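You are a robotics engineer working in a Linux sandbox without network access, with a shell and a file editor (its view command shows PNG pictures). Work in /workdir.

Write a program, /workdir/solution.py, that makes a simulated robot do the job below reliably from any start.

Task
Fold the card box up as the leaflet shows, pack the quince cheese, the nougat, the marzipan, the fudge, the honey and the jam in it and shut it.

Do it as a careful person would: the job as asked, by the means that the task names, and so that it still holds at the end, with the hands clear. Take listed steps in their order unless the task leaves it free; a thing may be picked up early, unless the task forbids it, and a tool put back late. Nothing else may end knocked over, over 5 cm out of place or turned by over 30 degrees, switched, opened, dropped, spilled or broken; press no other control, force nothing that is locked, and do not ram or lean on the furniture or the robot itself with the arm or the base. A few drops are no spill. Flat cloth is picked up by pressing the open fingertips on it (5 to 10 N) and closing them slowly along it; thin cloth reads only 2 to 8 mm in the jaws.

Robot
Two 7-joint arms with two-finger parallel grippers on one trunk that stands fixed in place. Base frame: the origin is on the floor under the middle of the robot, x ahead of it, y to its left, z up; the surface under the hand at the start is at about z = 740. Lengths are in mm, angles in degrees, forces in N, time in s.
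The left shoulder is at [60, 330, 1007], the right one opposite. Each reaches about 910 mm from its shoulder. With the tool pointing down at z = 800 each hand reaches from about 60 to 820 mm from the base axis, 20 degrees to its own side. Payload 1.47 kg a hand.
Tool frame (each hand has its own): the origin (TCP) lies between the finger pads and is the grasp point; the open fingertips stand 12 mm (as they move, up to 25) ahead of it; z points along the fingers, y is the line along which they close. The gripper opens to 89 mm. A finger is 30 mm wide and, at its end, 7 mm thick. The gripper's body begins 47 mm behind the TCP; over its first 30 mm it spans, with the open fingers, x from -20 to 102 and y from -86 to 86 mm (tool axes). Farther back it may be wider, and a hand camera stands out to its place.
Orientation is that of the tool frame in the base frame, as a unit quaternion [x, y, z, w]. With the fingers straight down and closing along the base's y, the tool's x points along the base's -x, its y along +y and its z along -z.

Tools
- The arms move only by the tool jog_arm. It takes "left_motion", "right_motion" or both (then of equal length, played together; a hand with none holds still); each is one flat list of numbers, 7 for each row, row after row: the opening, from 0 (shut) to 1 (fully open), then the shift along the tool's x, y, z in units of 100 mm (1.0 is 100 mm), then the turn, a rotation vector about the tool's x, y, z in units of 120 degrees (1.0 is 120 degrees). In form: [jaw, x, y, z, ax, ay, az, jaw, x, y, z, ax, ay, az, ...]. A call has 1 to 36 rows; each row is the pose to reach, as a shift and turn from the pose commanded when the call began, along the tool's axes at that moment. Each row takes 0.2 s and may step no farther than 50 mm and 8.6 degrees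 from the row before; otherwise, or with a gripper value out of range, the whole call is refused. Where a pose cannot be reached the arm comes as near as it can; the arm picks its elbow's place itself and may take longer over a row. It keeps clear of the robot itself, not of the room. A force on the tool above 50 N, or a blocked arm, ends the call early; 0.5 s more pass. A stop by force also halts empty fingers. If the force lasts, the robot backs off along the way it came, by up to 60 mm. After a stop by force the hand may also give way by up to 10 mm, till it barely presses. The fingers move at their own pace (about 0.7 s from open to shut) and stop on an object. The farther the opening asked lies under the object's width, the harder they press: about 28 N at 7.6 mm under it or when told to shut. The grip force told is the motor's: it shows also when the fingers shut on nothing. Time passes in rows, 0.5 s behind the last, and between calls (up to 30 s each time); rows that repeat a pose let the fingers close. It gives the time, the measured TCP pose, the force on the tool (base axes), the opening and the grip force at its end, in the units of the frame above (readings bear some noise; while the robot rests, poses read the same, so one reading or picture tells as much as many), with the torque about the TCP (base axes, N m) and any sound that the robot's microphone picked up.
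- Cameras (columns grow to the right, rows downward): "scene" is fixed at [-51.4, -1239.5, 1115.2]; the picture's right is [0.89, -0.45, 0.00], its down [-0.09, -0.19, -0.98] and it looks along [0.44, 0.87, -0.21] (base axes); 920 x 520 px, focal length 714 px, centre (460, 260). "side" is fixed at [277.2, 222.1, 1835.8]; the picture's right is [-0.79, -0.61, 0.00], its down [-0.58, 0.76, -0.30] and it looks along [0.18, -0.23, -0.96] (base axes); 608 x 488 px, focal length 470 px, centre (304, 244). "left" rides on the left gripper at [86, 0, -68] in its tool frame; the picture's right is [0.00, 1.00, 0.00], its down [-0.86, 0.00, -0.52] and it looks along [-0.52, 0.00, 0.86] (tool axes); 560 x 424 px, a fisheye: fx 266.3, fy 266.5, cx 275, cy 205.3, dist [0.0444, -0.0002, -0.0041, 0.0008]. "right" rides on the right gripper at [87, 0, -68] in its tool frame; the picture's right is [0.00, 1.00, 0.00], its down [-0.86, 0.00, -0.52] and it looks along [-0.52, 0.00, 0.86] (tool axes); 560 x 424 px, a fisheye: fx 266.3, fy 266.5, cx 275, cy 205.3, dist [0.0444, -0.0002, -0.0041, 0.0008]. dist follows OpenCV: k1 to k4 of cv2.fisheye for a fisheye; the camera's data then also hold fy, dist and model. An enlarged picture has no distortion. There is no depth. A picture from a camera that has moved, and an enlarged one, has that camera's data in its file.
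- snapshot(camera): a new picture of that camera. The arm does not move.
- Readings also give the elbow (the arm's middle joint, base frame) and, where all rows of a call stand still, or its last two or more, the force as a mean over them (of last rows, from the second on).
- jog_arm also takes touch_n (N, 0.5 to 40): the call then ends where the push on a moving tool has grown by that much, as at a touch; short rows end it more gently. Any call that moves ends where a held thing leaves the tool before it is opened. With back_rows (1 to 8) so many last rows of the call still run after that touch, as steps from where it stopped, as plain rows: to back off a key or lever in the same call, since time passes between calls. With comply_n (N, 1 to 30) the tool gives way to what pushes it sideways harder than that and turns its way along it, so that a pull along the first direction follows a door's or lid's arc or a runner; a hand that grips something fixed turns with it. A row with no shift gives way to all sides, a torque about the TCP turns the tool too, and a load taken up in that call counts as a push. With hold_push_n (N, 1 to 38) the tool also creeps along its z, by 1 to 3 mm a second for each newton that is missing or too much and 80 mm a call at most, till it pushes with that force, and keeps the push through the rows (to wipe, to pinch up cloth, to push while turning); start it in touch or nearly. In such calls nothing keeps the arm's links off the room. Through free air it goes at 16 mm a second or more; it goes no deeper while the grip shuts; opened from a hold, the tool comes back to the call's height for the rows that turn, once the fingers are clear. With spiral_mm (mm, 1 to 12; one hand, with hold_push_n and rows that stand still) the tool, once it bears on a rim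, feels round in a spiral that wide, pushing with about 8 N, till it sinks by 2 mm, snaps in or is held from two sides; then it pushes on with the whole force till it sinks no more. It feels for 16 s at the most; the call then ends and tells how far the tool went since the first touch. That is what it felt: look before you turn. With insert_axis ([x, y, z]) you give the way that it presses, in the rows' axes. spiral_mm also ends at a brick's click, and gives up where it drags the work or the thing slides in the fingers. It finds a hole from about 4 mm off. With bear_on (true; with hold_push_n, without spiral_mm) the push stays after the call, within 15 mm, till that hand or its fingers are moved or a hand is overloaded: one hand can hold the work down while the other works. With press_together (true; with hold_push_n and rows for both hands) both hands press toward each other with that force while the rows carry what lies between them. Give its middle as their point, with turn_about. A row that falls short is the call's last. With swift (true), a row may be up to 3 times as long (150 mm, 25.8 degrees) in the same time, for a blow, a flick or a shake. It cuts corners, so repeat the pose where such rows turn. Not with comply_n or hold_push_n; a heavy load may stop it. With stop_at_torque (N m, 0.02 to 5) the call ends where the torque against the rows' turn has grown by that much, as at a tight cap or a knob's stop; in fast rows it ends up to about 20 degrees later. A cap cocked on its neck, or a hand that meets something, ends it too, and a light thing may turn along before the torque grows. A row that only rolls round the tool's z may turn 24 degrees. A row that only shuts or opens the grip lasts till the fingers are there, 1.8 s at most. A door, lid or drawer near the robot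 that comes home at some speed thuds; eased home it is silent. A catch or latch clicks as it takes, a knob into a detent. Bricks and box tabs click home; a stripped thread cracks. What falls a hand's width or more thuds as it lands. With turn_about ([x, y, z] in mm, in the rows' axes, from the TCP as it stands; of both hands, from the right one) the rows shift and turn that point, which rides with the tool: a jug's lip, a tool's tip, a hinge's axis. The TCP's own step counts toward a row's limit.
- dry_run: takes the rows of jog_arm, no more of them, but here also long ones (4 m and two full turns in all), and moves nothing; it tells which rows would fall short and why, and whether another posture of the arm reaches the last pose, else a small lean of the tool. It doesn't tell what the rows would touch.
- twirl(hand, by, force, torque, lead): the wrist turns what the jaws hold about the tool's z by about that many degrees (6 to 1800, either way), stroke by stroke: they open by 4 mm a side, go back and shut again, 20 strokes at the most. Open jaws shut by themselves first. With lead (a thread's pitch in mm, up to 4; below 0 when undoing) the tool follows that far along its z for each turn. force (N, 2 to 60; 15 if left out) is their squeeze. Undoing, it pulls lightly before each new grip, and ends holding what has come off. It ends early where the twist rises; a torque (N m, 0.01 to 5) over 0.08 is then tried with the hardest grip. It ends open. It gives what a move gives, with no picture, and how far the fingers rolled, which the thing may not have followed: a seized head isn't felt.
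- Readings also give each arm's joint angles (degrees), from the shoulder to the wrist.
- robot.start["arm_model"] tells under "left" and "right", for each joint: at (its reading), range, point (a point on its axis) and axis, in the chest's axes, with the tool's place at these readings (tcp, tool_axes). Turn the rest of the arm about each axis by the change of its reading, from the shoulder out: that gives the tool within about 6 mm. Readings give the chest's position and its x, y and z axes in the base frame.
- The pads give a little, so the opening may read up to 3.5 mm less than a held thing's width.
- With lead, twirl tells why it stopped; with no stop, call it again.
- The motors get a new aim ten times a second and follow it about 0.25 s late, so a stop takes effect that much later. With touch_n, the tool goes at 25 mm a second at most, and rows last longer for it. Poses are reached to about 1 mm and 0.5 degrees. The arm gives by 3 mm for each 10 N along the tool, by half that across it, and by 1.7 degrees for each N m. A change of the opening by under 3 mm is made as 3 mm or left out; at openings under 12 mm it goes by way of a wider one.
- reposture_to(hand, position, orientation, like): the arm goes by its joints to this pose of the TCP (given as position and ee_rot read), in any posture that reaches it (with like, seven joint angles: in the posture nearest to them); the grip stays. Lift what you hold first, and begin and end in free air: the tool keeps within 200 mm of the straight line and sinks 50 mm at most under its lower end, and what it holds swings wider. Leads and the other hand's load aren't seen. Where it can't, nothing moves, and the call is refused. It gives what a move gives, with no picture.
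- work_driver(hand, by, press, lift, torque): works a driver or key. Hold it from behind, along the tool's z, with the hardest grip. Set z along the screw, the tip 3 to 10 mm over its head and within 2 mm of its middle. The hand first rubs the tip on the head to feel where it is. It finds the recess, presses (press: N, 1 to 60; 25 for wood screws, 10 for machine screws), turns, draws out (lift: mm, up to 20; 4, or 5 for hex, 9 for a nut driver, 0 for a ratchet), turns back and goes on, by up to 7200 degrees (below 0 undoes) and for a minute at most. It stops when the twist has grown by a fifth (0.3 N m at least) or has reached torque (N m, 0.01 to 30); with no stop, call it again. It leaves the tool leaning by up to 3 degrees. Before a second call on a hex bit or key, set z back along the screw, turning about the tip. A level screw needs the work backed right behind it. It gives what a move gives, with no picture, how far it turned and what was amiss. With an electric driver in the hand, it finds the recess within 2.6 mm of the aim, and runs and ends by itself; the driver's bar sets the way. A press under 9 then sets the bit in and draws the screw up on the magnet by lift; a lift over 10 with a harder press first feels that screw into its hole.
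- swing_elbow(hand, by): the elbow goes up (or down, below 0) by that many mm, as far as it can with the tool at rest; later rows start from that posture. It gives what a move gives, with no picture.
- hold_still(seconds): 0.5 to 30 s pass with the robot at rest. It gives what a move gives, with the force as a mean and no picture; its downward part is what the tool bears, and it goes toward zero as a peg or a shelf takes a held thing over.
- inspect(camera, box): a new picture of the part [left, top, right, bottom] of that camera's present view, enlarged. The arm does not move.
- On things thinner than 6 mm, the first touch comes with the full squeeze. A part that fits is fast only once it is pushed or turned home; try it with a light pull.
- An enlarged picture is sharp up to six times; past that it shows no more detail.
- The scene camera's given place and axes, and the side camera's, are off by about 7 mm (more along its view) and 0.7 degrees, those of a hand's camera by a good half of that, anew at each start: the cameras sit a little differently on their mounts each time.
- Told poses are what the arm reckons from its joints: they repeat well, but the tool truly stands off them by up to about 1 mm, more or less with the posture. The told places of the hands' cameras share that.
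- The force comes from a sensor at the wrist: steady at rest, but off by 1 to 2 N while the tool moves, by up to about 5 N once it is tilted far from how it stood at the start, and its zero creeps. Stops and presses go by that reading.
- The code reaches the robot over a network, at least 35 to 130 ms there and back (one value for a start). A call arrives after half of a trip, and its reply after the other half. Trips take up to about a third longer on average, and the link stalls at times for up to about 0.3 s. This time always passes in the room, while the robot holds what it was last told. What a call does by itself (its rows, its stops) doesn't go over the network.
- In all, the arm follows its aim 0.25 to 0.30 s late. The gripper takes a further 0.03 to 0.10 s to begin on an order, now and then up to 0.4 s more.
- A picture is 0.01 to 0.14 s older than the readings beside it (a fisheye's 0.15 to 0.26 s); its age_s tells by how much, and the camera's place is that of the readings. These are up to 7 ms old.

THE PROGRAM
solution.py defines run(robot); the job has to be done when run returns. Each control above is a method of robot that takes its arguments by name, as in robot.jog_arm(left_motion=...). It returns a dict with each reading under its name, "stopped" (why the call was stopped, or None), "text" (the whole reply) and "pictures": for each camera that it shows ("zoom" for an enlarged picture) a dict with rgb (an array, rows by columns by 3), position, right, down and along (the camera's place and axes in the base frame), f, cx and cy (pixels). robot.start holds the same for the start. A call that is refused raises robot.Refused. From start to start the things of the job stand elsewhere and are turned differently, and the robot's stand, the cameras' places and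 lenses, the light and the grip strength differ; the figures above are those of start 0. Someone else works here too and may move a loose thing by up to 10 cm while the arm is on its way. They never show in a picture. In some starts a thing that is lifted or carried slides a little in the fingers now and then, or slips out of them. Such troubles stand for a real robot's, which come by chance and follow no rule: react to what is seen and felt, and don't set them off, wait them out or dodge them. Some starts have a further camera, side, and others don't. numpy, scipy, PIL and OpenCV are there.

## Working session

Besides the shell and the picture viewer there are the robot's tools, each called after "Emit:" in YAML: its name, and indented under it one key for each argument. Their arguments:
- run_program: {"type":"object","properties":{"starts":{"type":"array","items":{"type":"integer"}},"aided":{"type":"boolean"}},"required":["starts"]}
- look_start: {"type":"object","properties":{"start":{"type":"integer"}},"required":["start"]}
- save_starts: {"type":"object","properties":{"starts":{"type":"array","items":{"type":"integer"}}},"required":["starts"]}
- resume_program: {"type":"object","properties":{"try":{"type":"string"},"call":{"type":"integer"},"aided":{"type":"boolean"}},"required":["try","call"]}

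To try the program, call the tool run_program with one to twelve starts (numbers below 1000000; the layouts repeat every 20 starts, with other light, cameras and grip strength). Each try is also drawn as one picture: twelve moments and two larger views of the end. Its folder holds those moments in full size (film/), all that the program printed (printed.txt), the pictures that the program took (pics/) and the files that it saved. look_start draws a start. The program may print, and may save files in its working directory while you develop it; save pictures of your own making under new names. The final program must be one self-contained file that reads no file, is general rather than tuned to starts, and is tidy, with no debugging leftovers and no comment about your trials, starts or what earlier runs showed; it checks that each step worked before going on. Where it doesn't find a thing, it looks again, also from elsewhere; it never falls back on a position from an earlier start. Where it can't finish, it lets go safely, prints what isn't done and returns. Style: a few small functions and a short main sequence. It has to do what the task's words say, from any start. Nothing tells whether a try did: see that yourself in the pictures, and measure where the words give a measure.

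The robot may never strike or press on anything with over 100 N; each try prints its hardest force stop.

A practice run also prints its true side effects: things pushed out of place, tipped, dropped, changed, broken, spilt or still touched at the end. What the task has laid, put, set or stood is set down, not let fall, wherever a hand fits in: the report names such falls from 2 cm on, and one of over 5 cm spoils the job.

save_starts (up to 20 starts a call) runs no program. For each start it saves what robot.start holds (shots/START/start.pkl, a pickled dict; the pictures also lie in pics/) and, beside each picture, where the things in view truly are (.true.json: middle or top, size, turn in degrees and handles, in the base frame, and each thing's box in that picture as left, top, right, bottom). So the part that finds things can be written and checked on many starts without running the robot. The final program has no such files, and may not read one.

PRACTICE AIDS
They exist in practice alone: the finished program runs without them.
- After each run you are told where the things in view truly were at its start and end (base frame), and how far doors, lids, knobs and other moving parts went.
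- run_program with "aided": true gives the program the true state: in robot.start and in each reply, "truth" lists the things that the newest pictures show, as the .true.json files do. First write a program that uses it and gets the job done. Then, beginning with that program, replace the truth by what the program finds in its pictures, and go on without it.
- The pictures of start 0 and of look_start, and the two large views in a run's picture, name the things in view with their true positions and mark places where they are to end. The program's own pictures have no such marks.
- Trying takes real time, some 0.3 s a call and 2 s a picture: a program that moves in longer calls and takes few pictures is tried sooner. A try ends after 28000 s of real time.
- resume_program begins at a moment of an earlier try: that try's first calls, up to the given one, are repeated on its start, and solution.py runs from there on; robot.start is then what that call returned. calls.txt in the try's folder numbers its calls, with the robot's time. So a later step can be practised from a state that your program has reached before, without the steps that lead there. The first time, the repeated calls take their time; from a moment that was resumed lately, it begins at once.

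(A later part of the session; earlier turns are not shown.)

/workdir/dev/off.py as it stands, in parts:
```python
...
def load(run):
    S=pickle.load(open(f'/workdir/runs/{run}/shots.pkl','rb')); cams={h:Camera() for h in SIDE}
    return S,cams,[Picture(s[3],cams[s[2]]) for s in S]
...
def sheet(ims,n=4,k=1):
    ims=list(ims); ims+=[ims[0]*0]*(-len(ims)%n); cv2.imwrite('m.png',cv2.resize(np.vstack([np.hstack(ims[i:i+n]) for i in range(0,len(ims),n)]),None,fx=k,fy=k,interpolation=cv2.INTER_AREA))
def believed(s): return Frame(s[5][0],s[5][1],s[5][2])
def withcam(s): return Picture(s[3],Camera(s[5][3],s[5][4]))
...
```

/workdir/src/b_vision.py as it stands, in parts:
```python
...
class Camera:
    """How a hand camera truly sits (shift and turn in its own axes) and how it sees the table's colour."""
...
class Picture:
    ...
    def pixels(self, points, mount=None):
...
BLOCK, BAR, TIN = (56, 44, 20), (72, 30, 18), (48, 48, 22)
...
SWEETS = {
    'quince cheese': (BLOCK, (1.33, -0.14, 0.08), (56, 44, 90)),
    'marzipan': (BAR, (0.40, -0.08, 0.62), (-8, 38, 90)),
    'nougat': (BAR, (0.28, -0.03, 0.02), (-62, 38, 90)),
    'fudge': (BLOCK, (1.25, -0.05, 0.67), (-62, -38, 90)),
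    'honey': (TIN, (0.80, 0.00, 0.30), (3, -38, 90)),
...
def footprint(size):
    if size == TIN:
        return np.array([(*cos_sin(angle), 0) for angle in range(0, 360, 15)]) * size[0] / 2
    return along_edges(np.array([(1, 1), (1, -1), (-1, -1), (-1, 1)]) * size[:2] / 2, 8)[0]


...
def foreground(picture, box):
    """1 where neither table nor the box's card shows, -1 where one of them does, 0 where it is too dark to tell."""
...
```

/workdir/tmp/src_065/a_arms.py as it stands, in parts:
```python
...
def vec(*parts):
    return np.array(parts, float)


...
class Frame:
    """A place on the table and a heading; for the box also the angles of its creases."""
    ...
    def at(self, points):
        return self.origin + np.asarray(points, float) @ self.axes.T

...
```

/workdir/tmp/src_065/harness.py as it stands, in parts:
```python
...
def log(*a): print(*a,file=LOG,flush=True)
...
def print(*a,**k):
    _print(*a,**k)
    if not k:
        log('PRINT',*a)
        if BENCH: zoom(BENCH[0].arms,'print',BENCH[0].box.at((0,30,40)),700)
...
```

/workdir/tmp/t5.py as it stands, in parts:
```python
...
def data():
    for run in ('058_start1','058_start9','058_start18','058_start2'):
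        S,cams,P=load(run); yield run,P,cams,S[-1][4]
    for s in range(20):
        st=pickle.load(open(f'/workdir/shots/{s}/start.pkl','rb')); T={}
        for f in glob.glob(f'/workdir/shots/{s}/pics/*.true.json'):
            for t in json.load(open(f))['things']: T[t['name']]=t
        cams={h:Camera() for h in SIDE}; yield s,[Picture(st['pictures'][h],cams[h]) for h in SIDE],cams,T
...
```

```bash
cd /workdir
dev/sum 069; grep -n -E "PRINT|SWEETS|carry|pick:10[0-9][0-9] .*stopped|set_down" runs/069_start45/log.txt | tail -52 | cut -c1-170
```

```text
== 069_start21
SURVEY 0.98 box(430.3,-60.8,740.0)y-3.5 err(1.6,1.9) 230.0 680.0 (-0.4,-3.9,-0.4,-0.4,-0.2,0.3) (-0.8,1.7,-5.9,-0.3,0.2,0.2)
PRINT Interrupted: stopped in row 1 (left hand): the held thing left the tool; the commanded pose is now the measured one
PRINT Interrupted: stopped in row 8 (right hand): the held thing left the tool; the commanded pose is now the measured one
PRINT Interrupted: the fudge slipped out
PRINT The box is folded, packed and shut.
[0.88 Rs=86][0.79 Ls=84][0.85 Rfe=86/81][0.90 Lfe=81/82][0.89 wt=72/65][0.84 wt=90/81 fw=101/90 iw=90/98][0.93 Rbe=95][0.96 Lbe=95][0.95 Rw=62][0.95 Lw=58][0.94 flap=102/98][0.80 bw=42 lid=4/6][0.78 bw=37 lid=7][0.95 Rw=90/88 Lw=90/88 bw=90 lid=89/89]
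1
#602 t1125 shut_lid:1259 | (395,18)y-90  | L:w55 R:w55 
#608 t1139 shut_lid:1267 | (391,18)y-90  | L:w74 R:w74 
== 069_start26
SURVEY 0.98 box(516.9,-26.9,740.0)y-3.0 err(-0.9,-0.2) 326.0 734.0 (1.7,-1.8,3.7,-0.5,0.1,0.1) (-4.6,2.1,-1.0,-0.5,0.2,-0.1)
PRINT Interrupted: the quince cheese was not gripped squarely
PRINT The box is folded, packed and shut.
[0.75 Rs=86][0.71 Ls=75][0.69 Ls=74][0.69 Ls=82][0.74 Rfe=86/82][0.77 Lfe=91/82][0.73 wt=72/66][0.75 wt=90/82 fw=120/90 iw=90/98][0.79 Rbe=94][0.83 Lbe=95][0.71 Rw=60][0.70 Lw=53][0.68 flap=107/97][0.63 bw=37 lid=9/6][0.75 bw=36 lid=8][0.76 Rw=90/88 Lw=90/88 bw=87 lid=88/89]
1
#611 t1198 shut_lid:1259 | (432,19)y-90  | L:w54 R:w55 
#617 t1212 shut_lid:1267 | (430,20)y-90  | L:w76 R:w74 
== 069_start44
SURVEY 0.87 box(465.5,-216.0,740.0)y20.8 err(1.5,2.6) 284.0 758.0 (4.2,2.0,6.6,0.0,0.3,-0.2) (1.0,0.2,-1.5,0.1,-0.0,0.0)
PRINT The box is folded, packed and shut.
[0.70 Rs=86][0.69 Ls=80][0.72 Rfe=86][0.74 Lfe=91/83][0.72 wt=70/65][0.75 wt=90/81 fw=91/90 iw=90/98][0.81 Rbe=95][0.83 Lbe=95][0.79 Rw=61][0.79 Lw=11][0.83 Lw=54][0.79 flap=124/99][0.73 bw=41 lid=5/6][0.95 bw=35 lid=9][0.74 Rw=90/88 Lw=90/88 bw=87 lid=93/89]
1
#545 t1066 shut_lid:1259 | (399,20)y-90  | L:w55 R:w56 
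#551 t1080 shut_lid:1267 | (389,19)y-89  | L:w75 R:w75 
== 069_start45
SURVEY 0.98 box(450.0,11.7,740.0)y13.8 err(0.1,0.2) 236.0 692.0 (-2.9,-3.6,-0.5,-0.4,0.3,0.6) (2.5,-3.1,-4.6,-0.1,-0.4,-0.1)
PRINT Interrupted: the nougat slipped out
PRINT Interrupted: stopped in row 26 (left hand): the held thing left the tool; the commanded pose is now the measured one
PRINT Interrupted: stopped in row 15 (left hand): the held thing left the tool; the commanded pose is now the measured one
PRINT Interrupted: stopped in row 14 (left hand): the held thing left the tool; the commanded pose is now the measured one
PRINT Stopped, because the marzipan was not found. Not done: packing the sweets, shutting the box
[0.89 Rs=87][0.80 Ls=86][0.86 Rfe=91][0.90 Lfe=84/82][0.91 wt=75/66][0.75 wt=90/81 fw=91/90 iw=90/98][0.94 Rbe=95/98][0.96 Lbe=94][0.96 Rw=60][0.96 Lw=59][0.96 flap=132/96][0.93 bw=42 lid=4/6]
2
41:SWEETS #65  jam(352,-271)y0e(0,-2)
45:#69 t120 carry:1100 | (450,12)y14  | L:w0 R:w47 
46:#70 t122 carry:1100 | (450,12)y14  | L:w0 R:w47 
47:#71 t125 carry:1100 | (450,12)y14  | L:w0 R:w47 stopped in row 2 (right hand): the force on the tool changed by as muc
48:#72 t127 set_down:1114 | (450,12)y14  | L:w0 R:w54 
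51:SWEETS #76  fud(287,-249)y88e(-1,-1)-2
55:#80 t138 carry:1100 | (450,12)y14  | L:w0 R:w43 
56:#81 t140 carry:1100 | (450,12)y14  | L:w0 R:w43 
57:#82 t142 carry:1100 | (450,12)y14  | L:w0 R:w43 stopped in row 2 (right hand): the force on the tool changed by as muc
58:#83 t144 set_down:1114 | (450,12)y14  | L:w0 R:w50 
64:SWEETS #90  nou(647,377)y16e(0,-1)-1
68:#94 t162 carry:1100 | (450,12)y14  | L:e(-1,0,-1)w30 R:w0 
69:PRINT Interrupted: the nougat slipped out
74:SWEETS #101 
76:SWEETS #104 
96:SWEETS #147  hon(527,-302)y0e(-3,-1) mar(287,435)y68e(0,-1)-1 nou(645,378)y16e(1,-1)+0 qui(478,504)y40e(0,-2)+1 fud(319,-386)y88e(1,-1)+2 jam(379,-303)y0e(1,-1)
102:#153 t257 carry:1100 | (450,12)y14  | L:e(-2,0,-0)w29 R:w0 
103:#154 t261 carry:1100 | (450,12)y14  | L:w29 R:w0 
104:#155 t263 carry:1100 | (450,12)y14  | L:w29 R:w0 stopped in row 2 (left hand): the force on the tool changed by as much
105:#156 t265 set_down:1114 | (450,12)y14  | L:w36 R:w0 
389:SWEETS #492  qui(477,502)y40e(1,0)+1
393:#496 t939 carry:1100 | (400,19)y-90  | L:w44 R:w0 
394:#497 t945 carry:1100 | (400,19)y-90 bw=37 | L:w39 R:w0 stopped in row 26 (left hand): the held thing left the tool; the comma
395:PRINT Interrupted: stopped in row 26 (left hand): the held thing left the tool; the commanded pose is now the measured one
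402:SWEETS #509  qui(398,284)y56e(1,-0)+1
404:SWEETS #512  qui(398,284)y56e(1,0)+1
408:#516 t976 carry:1100 | (400,19)y-90  | L:w44 R:w0 
409:#517 t981 carry:1100 | (400,19)y-90  | L:w44 R:w0 
410:#518 t983 carry:1100 | (400,19)y-90  | L:w44 R:w0 stopped in row 2 (left hand): the force on the tool changed by as much
411:#519 t985 set_down:1114 | (400,19)y-90  | L:w50 R:w0 
418:SWEETS #530  mar(286,433)y68e(1,1)-1
422:#534 t1009 carry:1100 | (400,19)y-90  | L:F(2,0,-1)w30 R:w0 
423:#535 t1012 carry:1100 | (400,19)y-90  | L:w25 R:w0 stopped in row 15 (left hand): the held thing left the tool; the comma
424:PRINT Interrupted: stopped in row 15 (left hand): the held thing left the tool; the commanded pose is now the measured one
431:SWEETS #547  mar(371,205)y0e(1,0)+0
433:SWEETS #550  mar(370,205)y0e(2,-0)+0
437:#554 t1040 carry:1100 | (400,19)y-90  | L:F(2,0,-1)w30 R:w0 
438:#555 t1043 carry:1100 | (400,19)y-90  | L:w25 R:w0 stopped in row 14 (left hand): the held thing left the tool; the comma
439:PRINT Interrupted: stopped in row 14 (left hand): the held thing left the tool; the commanded pose is now the measured one
446:SWEETS #567 
448:SWEETS #570 
466:SWEETS #607  hon(524,-302)y0e(0,-1) nou(642,427)y88e(2,1)+2 qui(443,-38)y0e(2,1)+0 fud(319,-386)y88e(1,-1)+2 jam(379,-303)y0e(1,-1)
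469:SWEETS #611 
471:SWEETS #614 
489:SWEETS #651  hon(524,-301)y0e(0,-2) nou(642,427)y88e(2,1)+2 qui(443,-37)y0e(2,0)+0 fud(320,-386)y88e(0,-1)+2 jam(379,-303)y0e(1,-1)
492:SWEETS #655 
494:SWEETS #658 
512:SWEETS #695  hon(525,-302)y0e(-1,-1) nou(642,427)y88e(2,1)+2 qui(443,-38)y0e(2,1)+0 fud(319,-386)y92e(1,-1)-2 jam(379,-303)y0e(1,-1)
515:SWEETS #699 
517:SWEETS #702 
535:SWEETS #739  hon(526,-302)y0e(-2,-1) nou(643,426)y88e(1,2)+2 qui(443,-38)y0e(2,1)+0 fud(320,-387)y88e(-0,0)+2 jam(380,-303)y0e(-0,-1)
536:PRINT Stopped, because the marzipan was not found. Not done: packing the sweets, shutting the box
```

```bash
cd /workdir && python3 - <<'EOF'
import re
for run,calls in (('069_start45',[93,94,95,96,495,496,497,533,534,535,553,554,555]),('069_start21',None)):
    t=open(f'runs/{run}/full.txt').read(); parts=re.split(r'\n(?=#\d+ )',t)
    if calls is None:
        L=open(f'runs/{run}/log.txt').read().split('\n'); calls=[]
        for i,l in enumerate(L):
            if l.startswith('PRINT Interr'):
                n=int(re.match(r'#(\d+)',L[i-1])[1]); calls+=[n-2,n-1,n,n+2]
    print(run)
    for p in parts:
        n=int(re.match(r'#(\d+)',p)[1])
        if n in calls:
            g=lambda k: re.search(k+r': (.*)',p)[1] if re.search(k+r': (.*)',p) else ''
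            h='left' if float(g('left_gripper_width'))>5 else 'right'
            print(n,g('time_s'),h,g(h+'_position'),g(h+'_gripper_width'),g(h+'_gripper_force'),g(h+'_ft_force'),[l[:110] for l in p.split('\n') if 'heard' in l or 'stopped' in l])
EOF
ls runs/069_start45/*.png; grep -n "^#555" -A30 runs/069_start45/full.txt | head -30 | cut -c1-200
```

```text
069_start45
93 161.4 left [646.3, 376.9, 774.2] 29.1 12.8 [-0.1, 0.0, 0.5] []
94 162.2 left [645.4, 377.4, 802.0] 29.6 0.2 [0.5, 0.4, -0.2] []
runs/069_start45/film.png
runs/069_start45/z_095_print.png
runs/069_start45/z_498_print.png
runs/069_start45/z_536_print.png
runs/069_start45/z_556_print.png
runs/069_start45/z_740_print.png
9736:#555 jog_arm time_s: 1043.0
9737-left_position: [370.6, 78.7, 822.8]
9738-left_ee_rot: [-0.001, 1.0, 0.002, -0.002]
9739-left_ft_force: [1.1, 0.1, -0.4]
9740-left_wrist_torque: [-0.02, 0.17, 0.01]
9741-left_gripper_width: 24.8
9742-left_gripper_force: 0.1
9743-left_joint angles: [56.1, 1.2, -17.1, 142.3, 0.5, 36.9, -141.3]
9744-left_elbow: [104.1, 291.9, 1299.0]
9745-right_position: [400.1, -250.3, 1015.1]
9746-right_ee_rot: [-0.706, 0.708, 0.002, 0.001]
9747-right_ft_force: [0.5, 0.2, 0.0]
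9748-right_wrist_torque: [-0.04, 0.05, 0.02]
9749-right_gripper_width: 0.0
9750-right_gripper_force: 19.9
9751-right_joint angles: [11.2, -24.9, 1.6, 133.0, 0.9, 72.0, 102.5]
9752-right_elbow: [-15.2, -343.1, 1295.1]
9753-left joints allow a turn about the tool's z of: [30.0, -310.0]
9754-chest position: [0.1, -0.1, 1007.1]
9755-chest axes: [[1.0, 0.0, 0.0], [0.0, 1.0, 0.0001], [0.0, -0.0001, 1.0]]
9756-stopped in row 14 (left hand): the held thing left the tool; the commanded pose is now the measured one
9757-#556 inspect 2.64 times; it has an f, cx and cy of its own
9758-#557 jog_arm time_s: 1044.3
9759-left_position: [370.2, 79.8, 890.7]
9760-left_ee_rot: [-0.001, 1.0, 0.001, -0.001]
9761-left_ft_force: [0.9, 0.2, -0.3]
9762-left_wrist_torque: [-0.01, 0.14, 0.0]
9763-left_gripper_width: 24.8
9764-left_gripper_force: 0.0
9765-left_joint angles: [55.2, -7.8, -16.1, 138.5, -2.9, 49.0, -138.7]Traceback (most recent call last):
  File "<stdin>", line 14, in <module>
ValueError: could not convert string to float: ''
```

```bash
cd /workdir && cat > tmp/t27.py <<'EOF'
exec(open('/workdir/dev/off.py').read())
S=pickle.load(open('/workdir/runs/069_start45/shots.pkl','rb'))
ims=[]
for s in S:
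    if s[0] in (101,567,570):
        p=withcam(s); box=believed(s); th=foreground(p,box)
        ims+=[p.data['rgb'][:,:,::-1].copy(), np.dstack([((th+1)*127).astype(np.uint8)]*3)]
        print(s[0],s[4]['marzipan'],s[4]['nougat']['centre'])
sheet(ims,2)
EOF
python3 tmp/t27.py
```

```text
101 {'name': 'marzipan', 'centre': [287.0, 434.0, 749.0], 'size': [30.0, 72.0, 18.0], 'yaw': 157.0, 'tilt': 0, 'foot_top_z': [740.0, 758.0]} [646.0, 377.0, 848.0]
567 {'name': 'marzipan', 'centre': [371.0, 98.0, 758.0], 'size': [30.0, 72.0, 18.0], 'yaw': 0.0, 'tilt': 90, 'foot_top_z': [743.0, 773.0]} [644.0, 428.0, 749.0]
570 {'name': 'marzipan', 'centre': [371.0, 98.0, 758.0], 'size': [30.0, 72.0, 18.0], 'yaw': 0.0, 'tilt': 90, 'foot_top_z': [743.0, 773.0]} [644.0, 428.0, 749.0]
```

View /workdir/tmp/m.png

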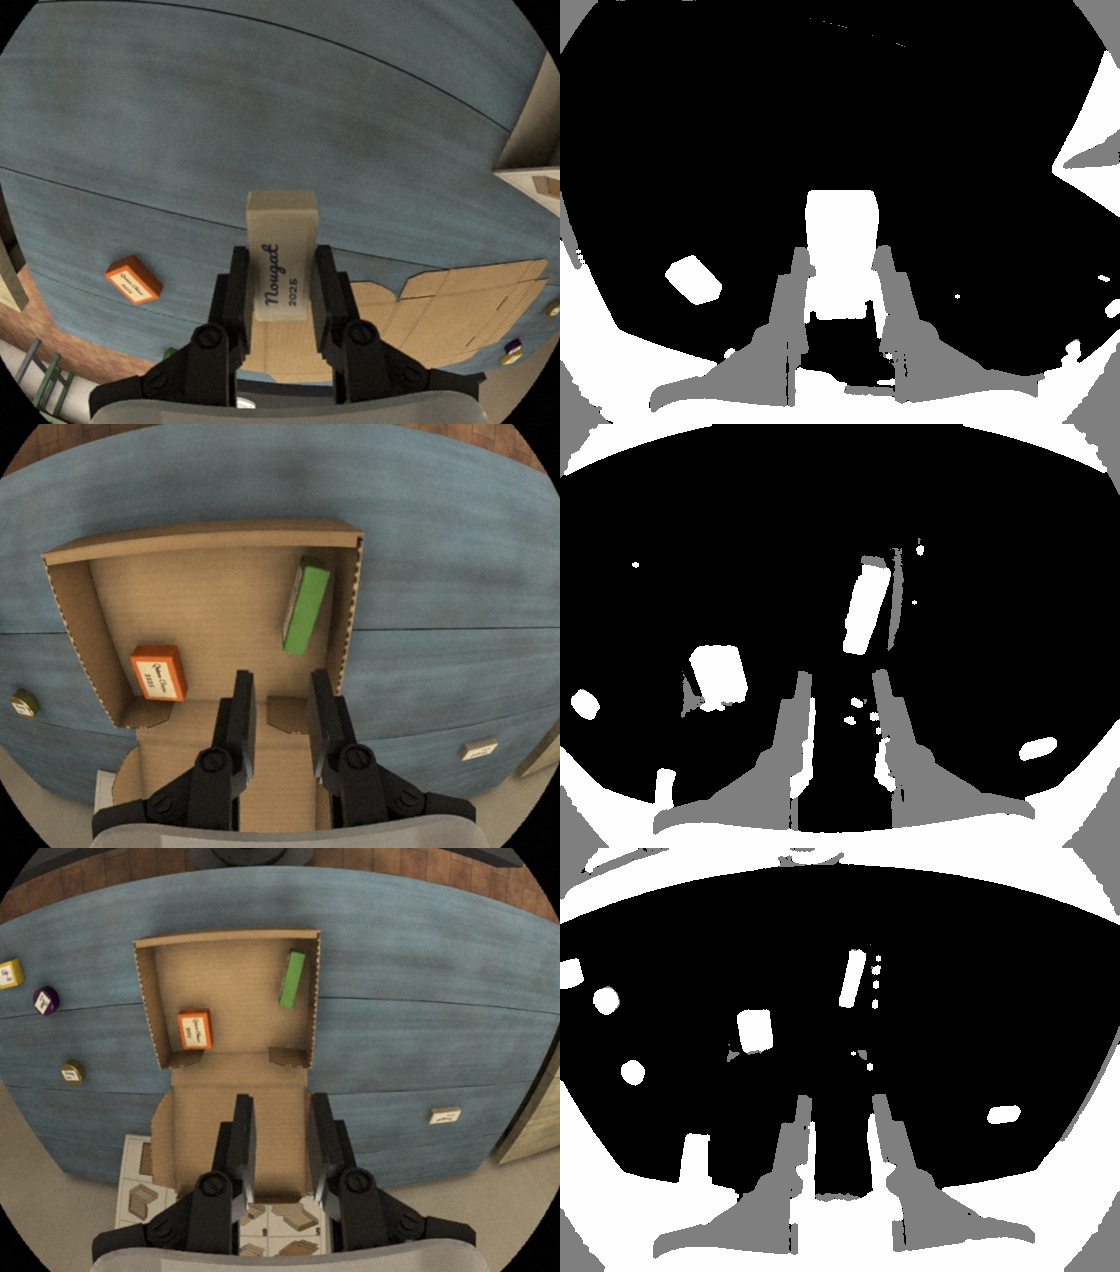

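```bash
cd /workdir && for s in 44 21 26 45; do echo $s; grep -E " lift:" runs/069_start$s/log.txt | sed -n '3,4p;11,14p' | cut -c1-150; done; grep -B3 -A3 "slipped out" runs/069_start21/log.txt | cut -c1-150; grep -A12 "slipped out" runs/069_start21/log.txt | grep SWEETS; grep -n "^LOOK" runs/069_start45/log.txt | sed -n '13,17p'; grep -n "snapshot" runs/069_start45/calls.txt | sed -n '1,3p'; sed -n '486,494p' runs/069_start45/calls.txt | cut -c1-100; cat dev/state.py
```

```text
44
#141 t281 lift:788 | (413,-2)y1  | L:F(8,1,31)w0 D26 R:e(4,-0,-0)F(-11,-0,-0)w62 
#142 t284 lift:797 | (413,-2)y2 Ls=75 | L:F(3,0,30)w0 R:e(-1,-0,3)F(-8,-5,12)w62 
#330 t645 lift:788 | (405,-109)y0  | L:e(3,0,-2)F(-16,0,0)w62 R:F(11,0,28)w0 D29 
#332 t649 lift:797 | (405,-109)y-1  | L:e(2,0,-1)w60 R:F(4,1,27)w0 D24 
#353 t678 lift:788 | (404,-109)y-1  | L:e(2,0,-1)F(-17,0,1)w62 R:F(11,-0,29)w0 D30 
#355 t682 lift:797 | (405,-109)y-2 Lw=76 | L:e(2,-0,0)F(-5,1,2)w60 R:e(2,-0,-0)F(5,0,28)w0 D25 
21
#138 t262 lift:788 | (434,-6)y-1  | L:F(9,0,30)w0 D28 R:e(4,-1,-0)F(-11,1,-1)w63 
#139 t265 lift:797 | (435,-7)y0 Ls=72 | L:F(2,1,32)w0 R:e(-0,-2,4)F(-9,-6,15)w64 
#333 t633 lift:788 | (432,-109)y0  | L:e(4,-0,-0)F(-13,-2,-0)w64 R:F(11,-0,29)w0 D30 
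#334 t636 lift:797 | (431,-109)y0 Lw=69 | L:e(-1,1,4)F(-13,6,20)w66 R:F(3,1,29)w0 D25 
#355 t665 lift:788 | (430,-110)y0  | L:e(0,-2,-1)F(3,21,-0)w66 R:F(1,-11,30)w0 
#356 t668 lift:797 | (430,-110)y0 flap=73 | L:e(-0,1,5)F(-5,10,17)w64 R:F(0,-3,32)w0 
26
#144 t282 lift:788 | (455,-1)y-1  | L:F(8,1,30)w0 D27 R:e(3,-0,-1)F(-13,0,0)w62 
#145 t285 lift:797 | (456,-2)y0 Ls=73 | L:F(3,0,29)w0 R:e(-1,-1,5)F(-9,-6,15)w63 
#380 t743 lift:788 | (441,-110)y0  | L:e(2,1,-2)F(-16,0,-0)w63 R:F(10,-2,28)w0 D30 
#381 t746 lift:797 | (441,-109)y0 Lw=78 | L:F(-5,0,1)w61 R:F(4,-0,26)w0 D25 
#402 t777 lift:788 | (440,-110)y0  | L:e(0,-3,-1)F(2,22,0)w64 R:F(-0,-14,32)w0 
#403 t779 lift:797 | (440,-110)y0 flap=75 | L:e(0,0,5)F(-4,9,16)w63 R:F(-0,-4,33)w0 
45
#225 t402 lift:788 | (438,0)y3  | L:F(8,1,32)w0 D28 R:e(3,-0,-1)F(-13,2,0)w62 
#226 t404 lift:797 | (439,0)y3 Ls=73 | L:F(3,0,31)w0 R:e(-1,-1,4)F(-10,-6,16)w63 
#415 t774 lift:788 | (431,-110)y0  | L:e(3,0,-1)F(-16,-1,2)w63 R:F(12,-1,30)w0 D31 
#416 t776 lift:797 | (430,-110)y0 Lw=72 | L:e(-1,1,4)F(-12,7,20)w64 R:F(4,0,30)w0 D26 
#437 t807 lift:788 | (429,-111)y0  | L:e(-0,-3,-1)F(2,22,1)w64 R:F(1,-12,30)w0 
#438 t810 lift:797 | (429,-111)y0 flap=74 | L:e(-0,1,5)F(-4,10,17)w63 R:F(0,-4,33)w0 
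#524 t993 pick:1088 | (395,18)y-90  | L:w0 R:w60 
#525 t995 pick:1090 | (395,18)y-90  | L:w0 R:w43 
#526 t996 carry:1100 | (395,18)y-90  | L:w0 R:w44 
PRINT Interrupted: the fudge slipped out
#529 t998 rest:589 | (395,18)y-90  | L:w0 R:w38 
#531 t1001 rest:590 | (395,18)y-90  | L:w0 R:w0 
#531 t1001 rest:590 T | (395,18)y-90  | L:w0 R:w0 
SWEETS #539  fud(437,-304)y0e(2,-1)+1
316:LOOK #406 0.96 box(431.0,-111.1,740.5)y0.1 err(0.0,0.1) Rw=60
335:LOOK #428 0.96 box(428.9,-111.2,740.5)y-0.4 err(0.1,0.2) Lw=59
357:LOOK #453 0.96 box(428.6,-111.1,740.5)y-0.3 err(0.5,-0.9) flap=132/96
376:LOOK #475 0.93 box(427.2,-112.1,740.5)y-0.3 err(-0.2,-0.9) bw=42 lid=4/6
384:LOOK #486 0.84 box(400.0,19.1,740.5)y-90.1 err(0.1,0.0)
9:9 22.8 s snapshot
12:12 26.4 s snapshot
15:15 30.1 s snapshot
486 925.7 s snapshot
487 927.4 s jog_arm
488 928.3 s reposture_to
489 930.7 s reposture_to
490 932.0 s jog_arm
491 933.1 s hold_still
492 933.1 s snapshot
493 935.6 s jog_arm
494 937.2 s jog_arm
# state.py RUN_start CALL -> src/state.py (bench state saved at the LOOK with that call number)
import sys,base64,zlib
RUN,call=sys.argv[1],int(sys.argv[2])
exec(open('/workdir/dev/off.py').read())
f=f'/workdir/runs/{RUN}/states.pkl'
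if os.path.exists(f): s=pickle.load(open(f,'rb'))[call]
else:
    S=pickle.load(open(f'/workdir/runs/{RUN}/shots.pkl','rb')); k=[x for x in S if x[0]<=call][-2:]
    cams={x[2]:Camera(x[5][3],x[5][4]) for x in k}
    b=Bench.__new__(Bench); b.box=tbox(S[0][4]); b.map=grid(vec(470,-20,740),750,MAP_STEP)
    b.map_table([Picture(x[3],cams[x[2]]) for x in S[:12]]); T=k[-1][4]; x=k[-1][5]
    s=dict(box=(x[0].tolist(),float(x[1]),dict(x[2])),locked=set(),sweets={n:([*T[n]['centre'][:2],740.],float(T[n]['yaw']+90*(SWEETS[n][0]==BAR)),{}) for n in SWEETS},room=b.room.astype(np.int16),near=float(b.near),far=float(b.far),cams={h:(c.mount,c.table_tint) for h,c in cams.items()})
print({k:v for k,v in s.items() if k in('box','near','far','locked')})
open('/workdir/src/state.py','w').write('STATE='+repr(base64.b64encode(zlib.compress(pickle.dumps(s))).decode())+'\n')
```

```bash
cd /workdir && python3 - <<'EOF'
import re,glob
for run in sorted(glob.glob('runs/06[459]_*')):
    if '065_start21' in run: continue
    t=open(f'{run}/full.txt').read(); parts=re.split(r'\n(?=#\d+ )',t); W={}
    for l in open(f'{run}/log.txt'):
        m=re.match(r'#(\d+) t\d+ (\S+)',l)
        if m: W.setdefault(int(m[1]),m[2])
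    out=[]
    for p in parts:
        n=int(re.match(r'#(\d+)',p)[1]); m=re.search(r'stopped in row (\d+) \((\w+) hand\): the held',p)
        if m:
            w=next(W[k] for k in range(n,n+9) if k in W); out.append(f'#{n} {w} row{m[1]}')
    print(run,out)
EOF
grep -A22 -E "^#33[012] " runs/069_start44/full.txt | grep -E "^#|left_(pos|ft|grip)|stopped" | cut -c1-150
```

```text
runs/064_start0 ['#59 carry:1084 row5']
runs/064_start18 ['#242 roll_front:873 row2', '#245 roll_front:873 row2']
runs/065_start24 ['#234 roll_front:874 row2', '#568 carry:1087 row9']
runs/065_start29 ['#276 roll_front:874 row2']
runs/065_start39 []
runs/069_start21 ['#231 roll_front:884 row2', '#414 carry:1100 row1', '#485 carry:1100 row8', '#528 rest:589 row1']
runs/069_start26 []
runs/069_start44 ['#331 lift:797 row4', '#354 lift:797 row4']
runs/069_start45 ['#497 carry:1100 row26', '#535 carry:1100 row15', '#555 carry:1100 row14']
#330 jog_arm time_s: 644.7
left_position: [291.2, 134.6, 761.5]
left_ft_force: [-16.5, 0.1, 0.5]
left_gripper_width: 62.4
left_gripper_force: 9.9
#331 jog_arm time_s: 646.3
left_position: [294.9, 135.4, 771.6]
left_ft_force: [0.8, 0.8, -0.8]
left_gripper_width: 60.4
left_gripper_force: 0.1
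stopped in row 4 (left hand): the held thing left the tool; the commanded pose is now the measured one
#332 jog_arm time_s: 648.7
left_position: [324.9, 134.3, 797.0]
left_ft_force: [0.6, 0.4, -0.5]
left_gripper_width: 60.4
left_gripper_force: 0.0
#333 jog_arm time_s: 649.9
left_position: [338.6, 133.2, 796.4]
```

```bash
cd /workdir && grep -A22 -E "^#35[2345] " runs/069_start44/full.txt | grep -E "^#|left_(pos|ft|grip)|stopped" | cut -c1-150; grep -A22 -E "^#329 " runs/069_start44/full.txt | grep -E "^#|left_(pos|ft|grip|joint)"; grep -E "^#3(2[2-9]|3[0-9]|4[0-9]) |^LOOK #3[24]" runs/069_start44/log.txt | cut -c1-140 | head -30
```

```text
#352 jog_arm time_s: 675.8
left_position: [282.9, 135.6, 771.1]
left_ft_force: [0.4, 0.6, 0.0]
left_gripper_width: 60.0
left_gripper_force: 0.1
#353 jog_arm time_s: 678.2
left_position: [294.3, 136.4, 761.6]
left_ft_force: [-16.9, 0.4, 0.8]
left_gripper_width: 62.4
left_gripper_force: 10.1
#354 jog_arm time_s: 679.8
left_position: [296.3, 137.8, 770.7]
left_ft_force: [-1.2, 1.3, -1.8]
left_gripper_width: 59.6
left_gripper_force: 0.7
stopped in row 4 (left hand): the held thing left the tool; the commanded pose is now the measured one
#355 jog_arm time_s: 682.2
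left_position: [327.7, 135.1, 798.2]
left_ft_force: [-4.6, 1.2, 2.3]
left_gripper_width: 60.4
left_gripper_force: 2.8
#356 jog_arm time_s: 683.5
left_position: [343.3, 134.1, 797.9]
#329 jog_arm time_s: 642.4
left_position: [279.5, 134.0, 770.5]
left_ft_force: [0.0, 0.3, -0.4]
left_gripper_width: 60.0
left_gripper_force: 0.1
left_joint angles: [0.2, -11.7, 49.1, 167.2, 16.5, 18.0, 123.2]
#330 jog_arm time_s: 644.7
left_position: [291.2, 134.6, 761.5]
LOOK #321 0.79 box(404.3,-111.2,739.6)y-0.2 err(0.7,2.2) Rw=61
#322 t634 pin_down:739 T | (405,-109)y0  | L:w0 R:w0 
#323 t635 pin_down:740 | (405,-109)y0  | L:w0 R:w0 
#324 t637 pin_down:741 | (405,-109)y0  | L:w0 R:e(-0,-1,-2)F(1,0,14)w0 
#325 t638 pin_down:743 | (405,-109)y0  | L:w0 R:F(-1,-1,24)w0 
#326 t638 pin_down:745 | (405,-109)y0  | L:w0 R:F(-0,1,28)w0 
#328 t641 approach:782 | (405,-109)y0  | L:w60 R:F(-0,1,28)w0 
#328 t641 approach:782 T | (405,-109)y0  | L:w60 R:F(-0,1,28)w0 
#329 t642 approach:783 | (405,-109)y0  | L:w60 R:F(-1,1,28)w0 
#330 t645 lift:788 | (405,-109)y0  | L:e(3,0,-2)F(-16,0,0)w62 R:F(11,0,28)w0 D29 
#332 t649 lift:797 | (405,-109)y-1  | L:e(2,0,-1)w60 R:F(4,1,27)w0 D24 
#333 t650 fold_wing:908 | (405,-109)y-1  | L:e(3,-1,-0)w60 R:F(4,0,30)w0 D25 
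#334 t652 fold_wing:909 W | (405,-109)y-1  | L:e(3,-1,0)w60 R:F(4,0,29)w0 D25 
#335 t654 fold_wing:910 | (405,-109)y-1  | L:w60 R:F(0,-0,28)w0 
#336 t656 rest:589 | (405,-109)y-1  | L:w60 R:e(1,-0,-0)F(0,-0,29)w0 
#338 t658 rest:590 | (405,-109)y-1  | L:w0 R:e(1,-0,-0)F(0,-0,29)w0 
#338 t658 rest:590 T | (405,-109)y-1  | L:w0 R:e(1,-0,-0)F(0,-0,29)w0 
#339 t660 rest:589 | (404,-109)y-1  | L:w0 R:w0 
#340 t662 rest:590 T | (404,-109)y-1  | L:w0 R:w0 
LOOK #344 0.79 box(403.6,-111.1,739.6)y-1.1 err(0.4,2.1) Lw=11
#345 t668 pin_down:739 T | (404,-109)y-1  | L:w0 R:w0 
#346 t669 pin_down:740 | (404,-109)y-1  | L:w0 R:w0 
#347 t670 pin_down:741 | (404,-109)y-1  | L:w0 R:e(-1,-1,-2)F(-0,0,14)w0 
#348 t671 pin_down:743 | (404,-109)y-1  | L:w0 R:F(-1,-1,24)w0 
#349 t672 pin_down:745 | (404,-109)y-1  | L:w0 R:F(-1,0,29)w0 
```

```bash
cd /workdir && cp -r src tmp/src_069 && cat > tmp/t28.py <<'EOF'
exec(open('/workdir/dev/off.py').read())
np.set_printoptions(precision=2)
D={n:[] for n in SWEETS}; crops=[]
for r in sorted(glob.glob('/workdir/runs/06[3-9]*/shots.pkl')):
    S=pickle.load(open(r,'rb')); cams={}
    if '065_start21' in r: continue
    for s in S:
        w=s[1].split(':')[0]
        if w not in ('tour','sight','count_in','find') or s[5][4] is None: continue
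        mount=[x for x in S if x[2]==s[2]][-1][5][3]
        p=Picture(s[3],Camera(mount,s[5][4])); eye=p.data['position']
        for n,(size,_,_) in SWEETS.items():
            t=s[4].get(n)
            if not t: continue
            c=vec(*t['centre']); px=p.pixels(c[None])[0]
            if not(np.linalg.norm((c-eye)[:2])<0.8*(eye[2]-c[2]) and 60<px[0]<500 and 50<px[1]<225) or c[2]>770: continue
            yaw=t['yaw']+90*(size==BAR)
            if t['tilt']>10: size=(size[0],size[2],size[1]); yaw=t['yaw']
            f=Frame(c-Z*size[2]/2,yaw); fp=footprint(size)
            hull=cv2.convexHull(p.pixels(np.vstack([f.at(fp),f.at(fp+Z*size[2])])).astype(np.int32))
            m=cv2.fillConvexPoly(np.zeros(p.lit.shape,np.uint8),hull,1)>0
            tt=np.column_stack([p.warm[m],p.green[m]]); sat=np.linalg.norm(tt-(0.5,0),axis=1)
            d=np.median(tt[sat>np.percentile(sat,70)],axis=0)
            D[n].append(d)
            if t['tilt']>10: print('tilted',n,d)
for n,v in D.items(): print(n,len(v),np.percentile(v,[0,5,50,95,100],axis=0).T.tolist().__repr__()[:0],*np.percentile(v,[0,5,50,95,100],axis=0).T)
EOF
python3 tmp/t28.py
```

```text
tilted fudge [1.02 0.76]
tilted fudge [0.74 0.6 ]
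tilted fudge [0.95 0.63]
tilted marzipan [0.54 0.93]
tilted marzipan [0.54 0.93]
tilted marzipan [0.54 0.94]
tilted marzipan [0.52 0.9 ]
tilted marzipan [0.53 0.92]
tilted marzipan [0.54 0.9 ]
tilted marzipan [0.58 0.95]
tilted marzipan [0.53 0.92]
tilted marzipan [0.54 0.93]
tilted marzipan [0.54 0.94]
tilted marzipan [0.53 0.91]
tilted marzipan [0.54 0.92]
tilted marzipan [0.59 0.95]
tilted marzipan [0.54 0.93]
tilted marzipan [0.53 0.92]
tilted marzipan [0.53 0.93]
tilted marzipan [0.53 0.91]
tilted marzipan [0.55 0.94]
tilted marzipan [0.53 0.92]
tilted marzipan [0.53 0.92]
tilted marzipan [0.53 0.93]
tilted marzipan [0.53 0.92]
tilted marzipan [0.55 0.94]
tilted marzipan [0.54 0.93]
tilted marzipan [0.59 0.95]
quince cheese 80  [1.06 1.1  1.47 1.62 1.71] [-0.04 -0.02  0.03  0.06  0.1 ]
marzipan 87  [0.35 0.39 0.52 0.59 0.65] [0.52 0.61 0.78 0.94 0.95]
nougat 56  [0.04 0.07 0.21 0.33 0.71] [-0.1  -0.07 -0.03  0.01  0.05]
fudge 52  [0.74 1.01 1.31 1.51 1.56] [0.54 0.55 0.76 0.91 0.94]
honey 60  [0.17 0.58 0.88 1.03 1.2 ] [-0.06  0.29  0.35  0.44  0.69]
jam 56  [0.21 0.24 0.31 0.37 0.37] [-1.9  -1.69 -1.46 -1.23 -1.16]
```

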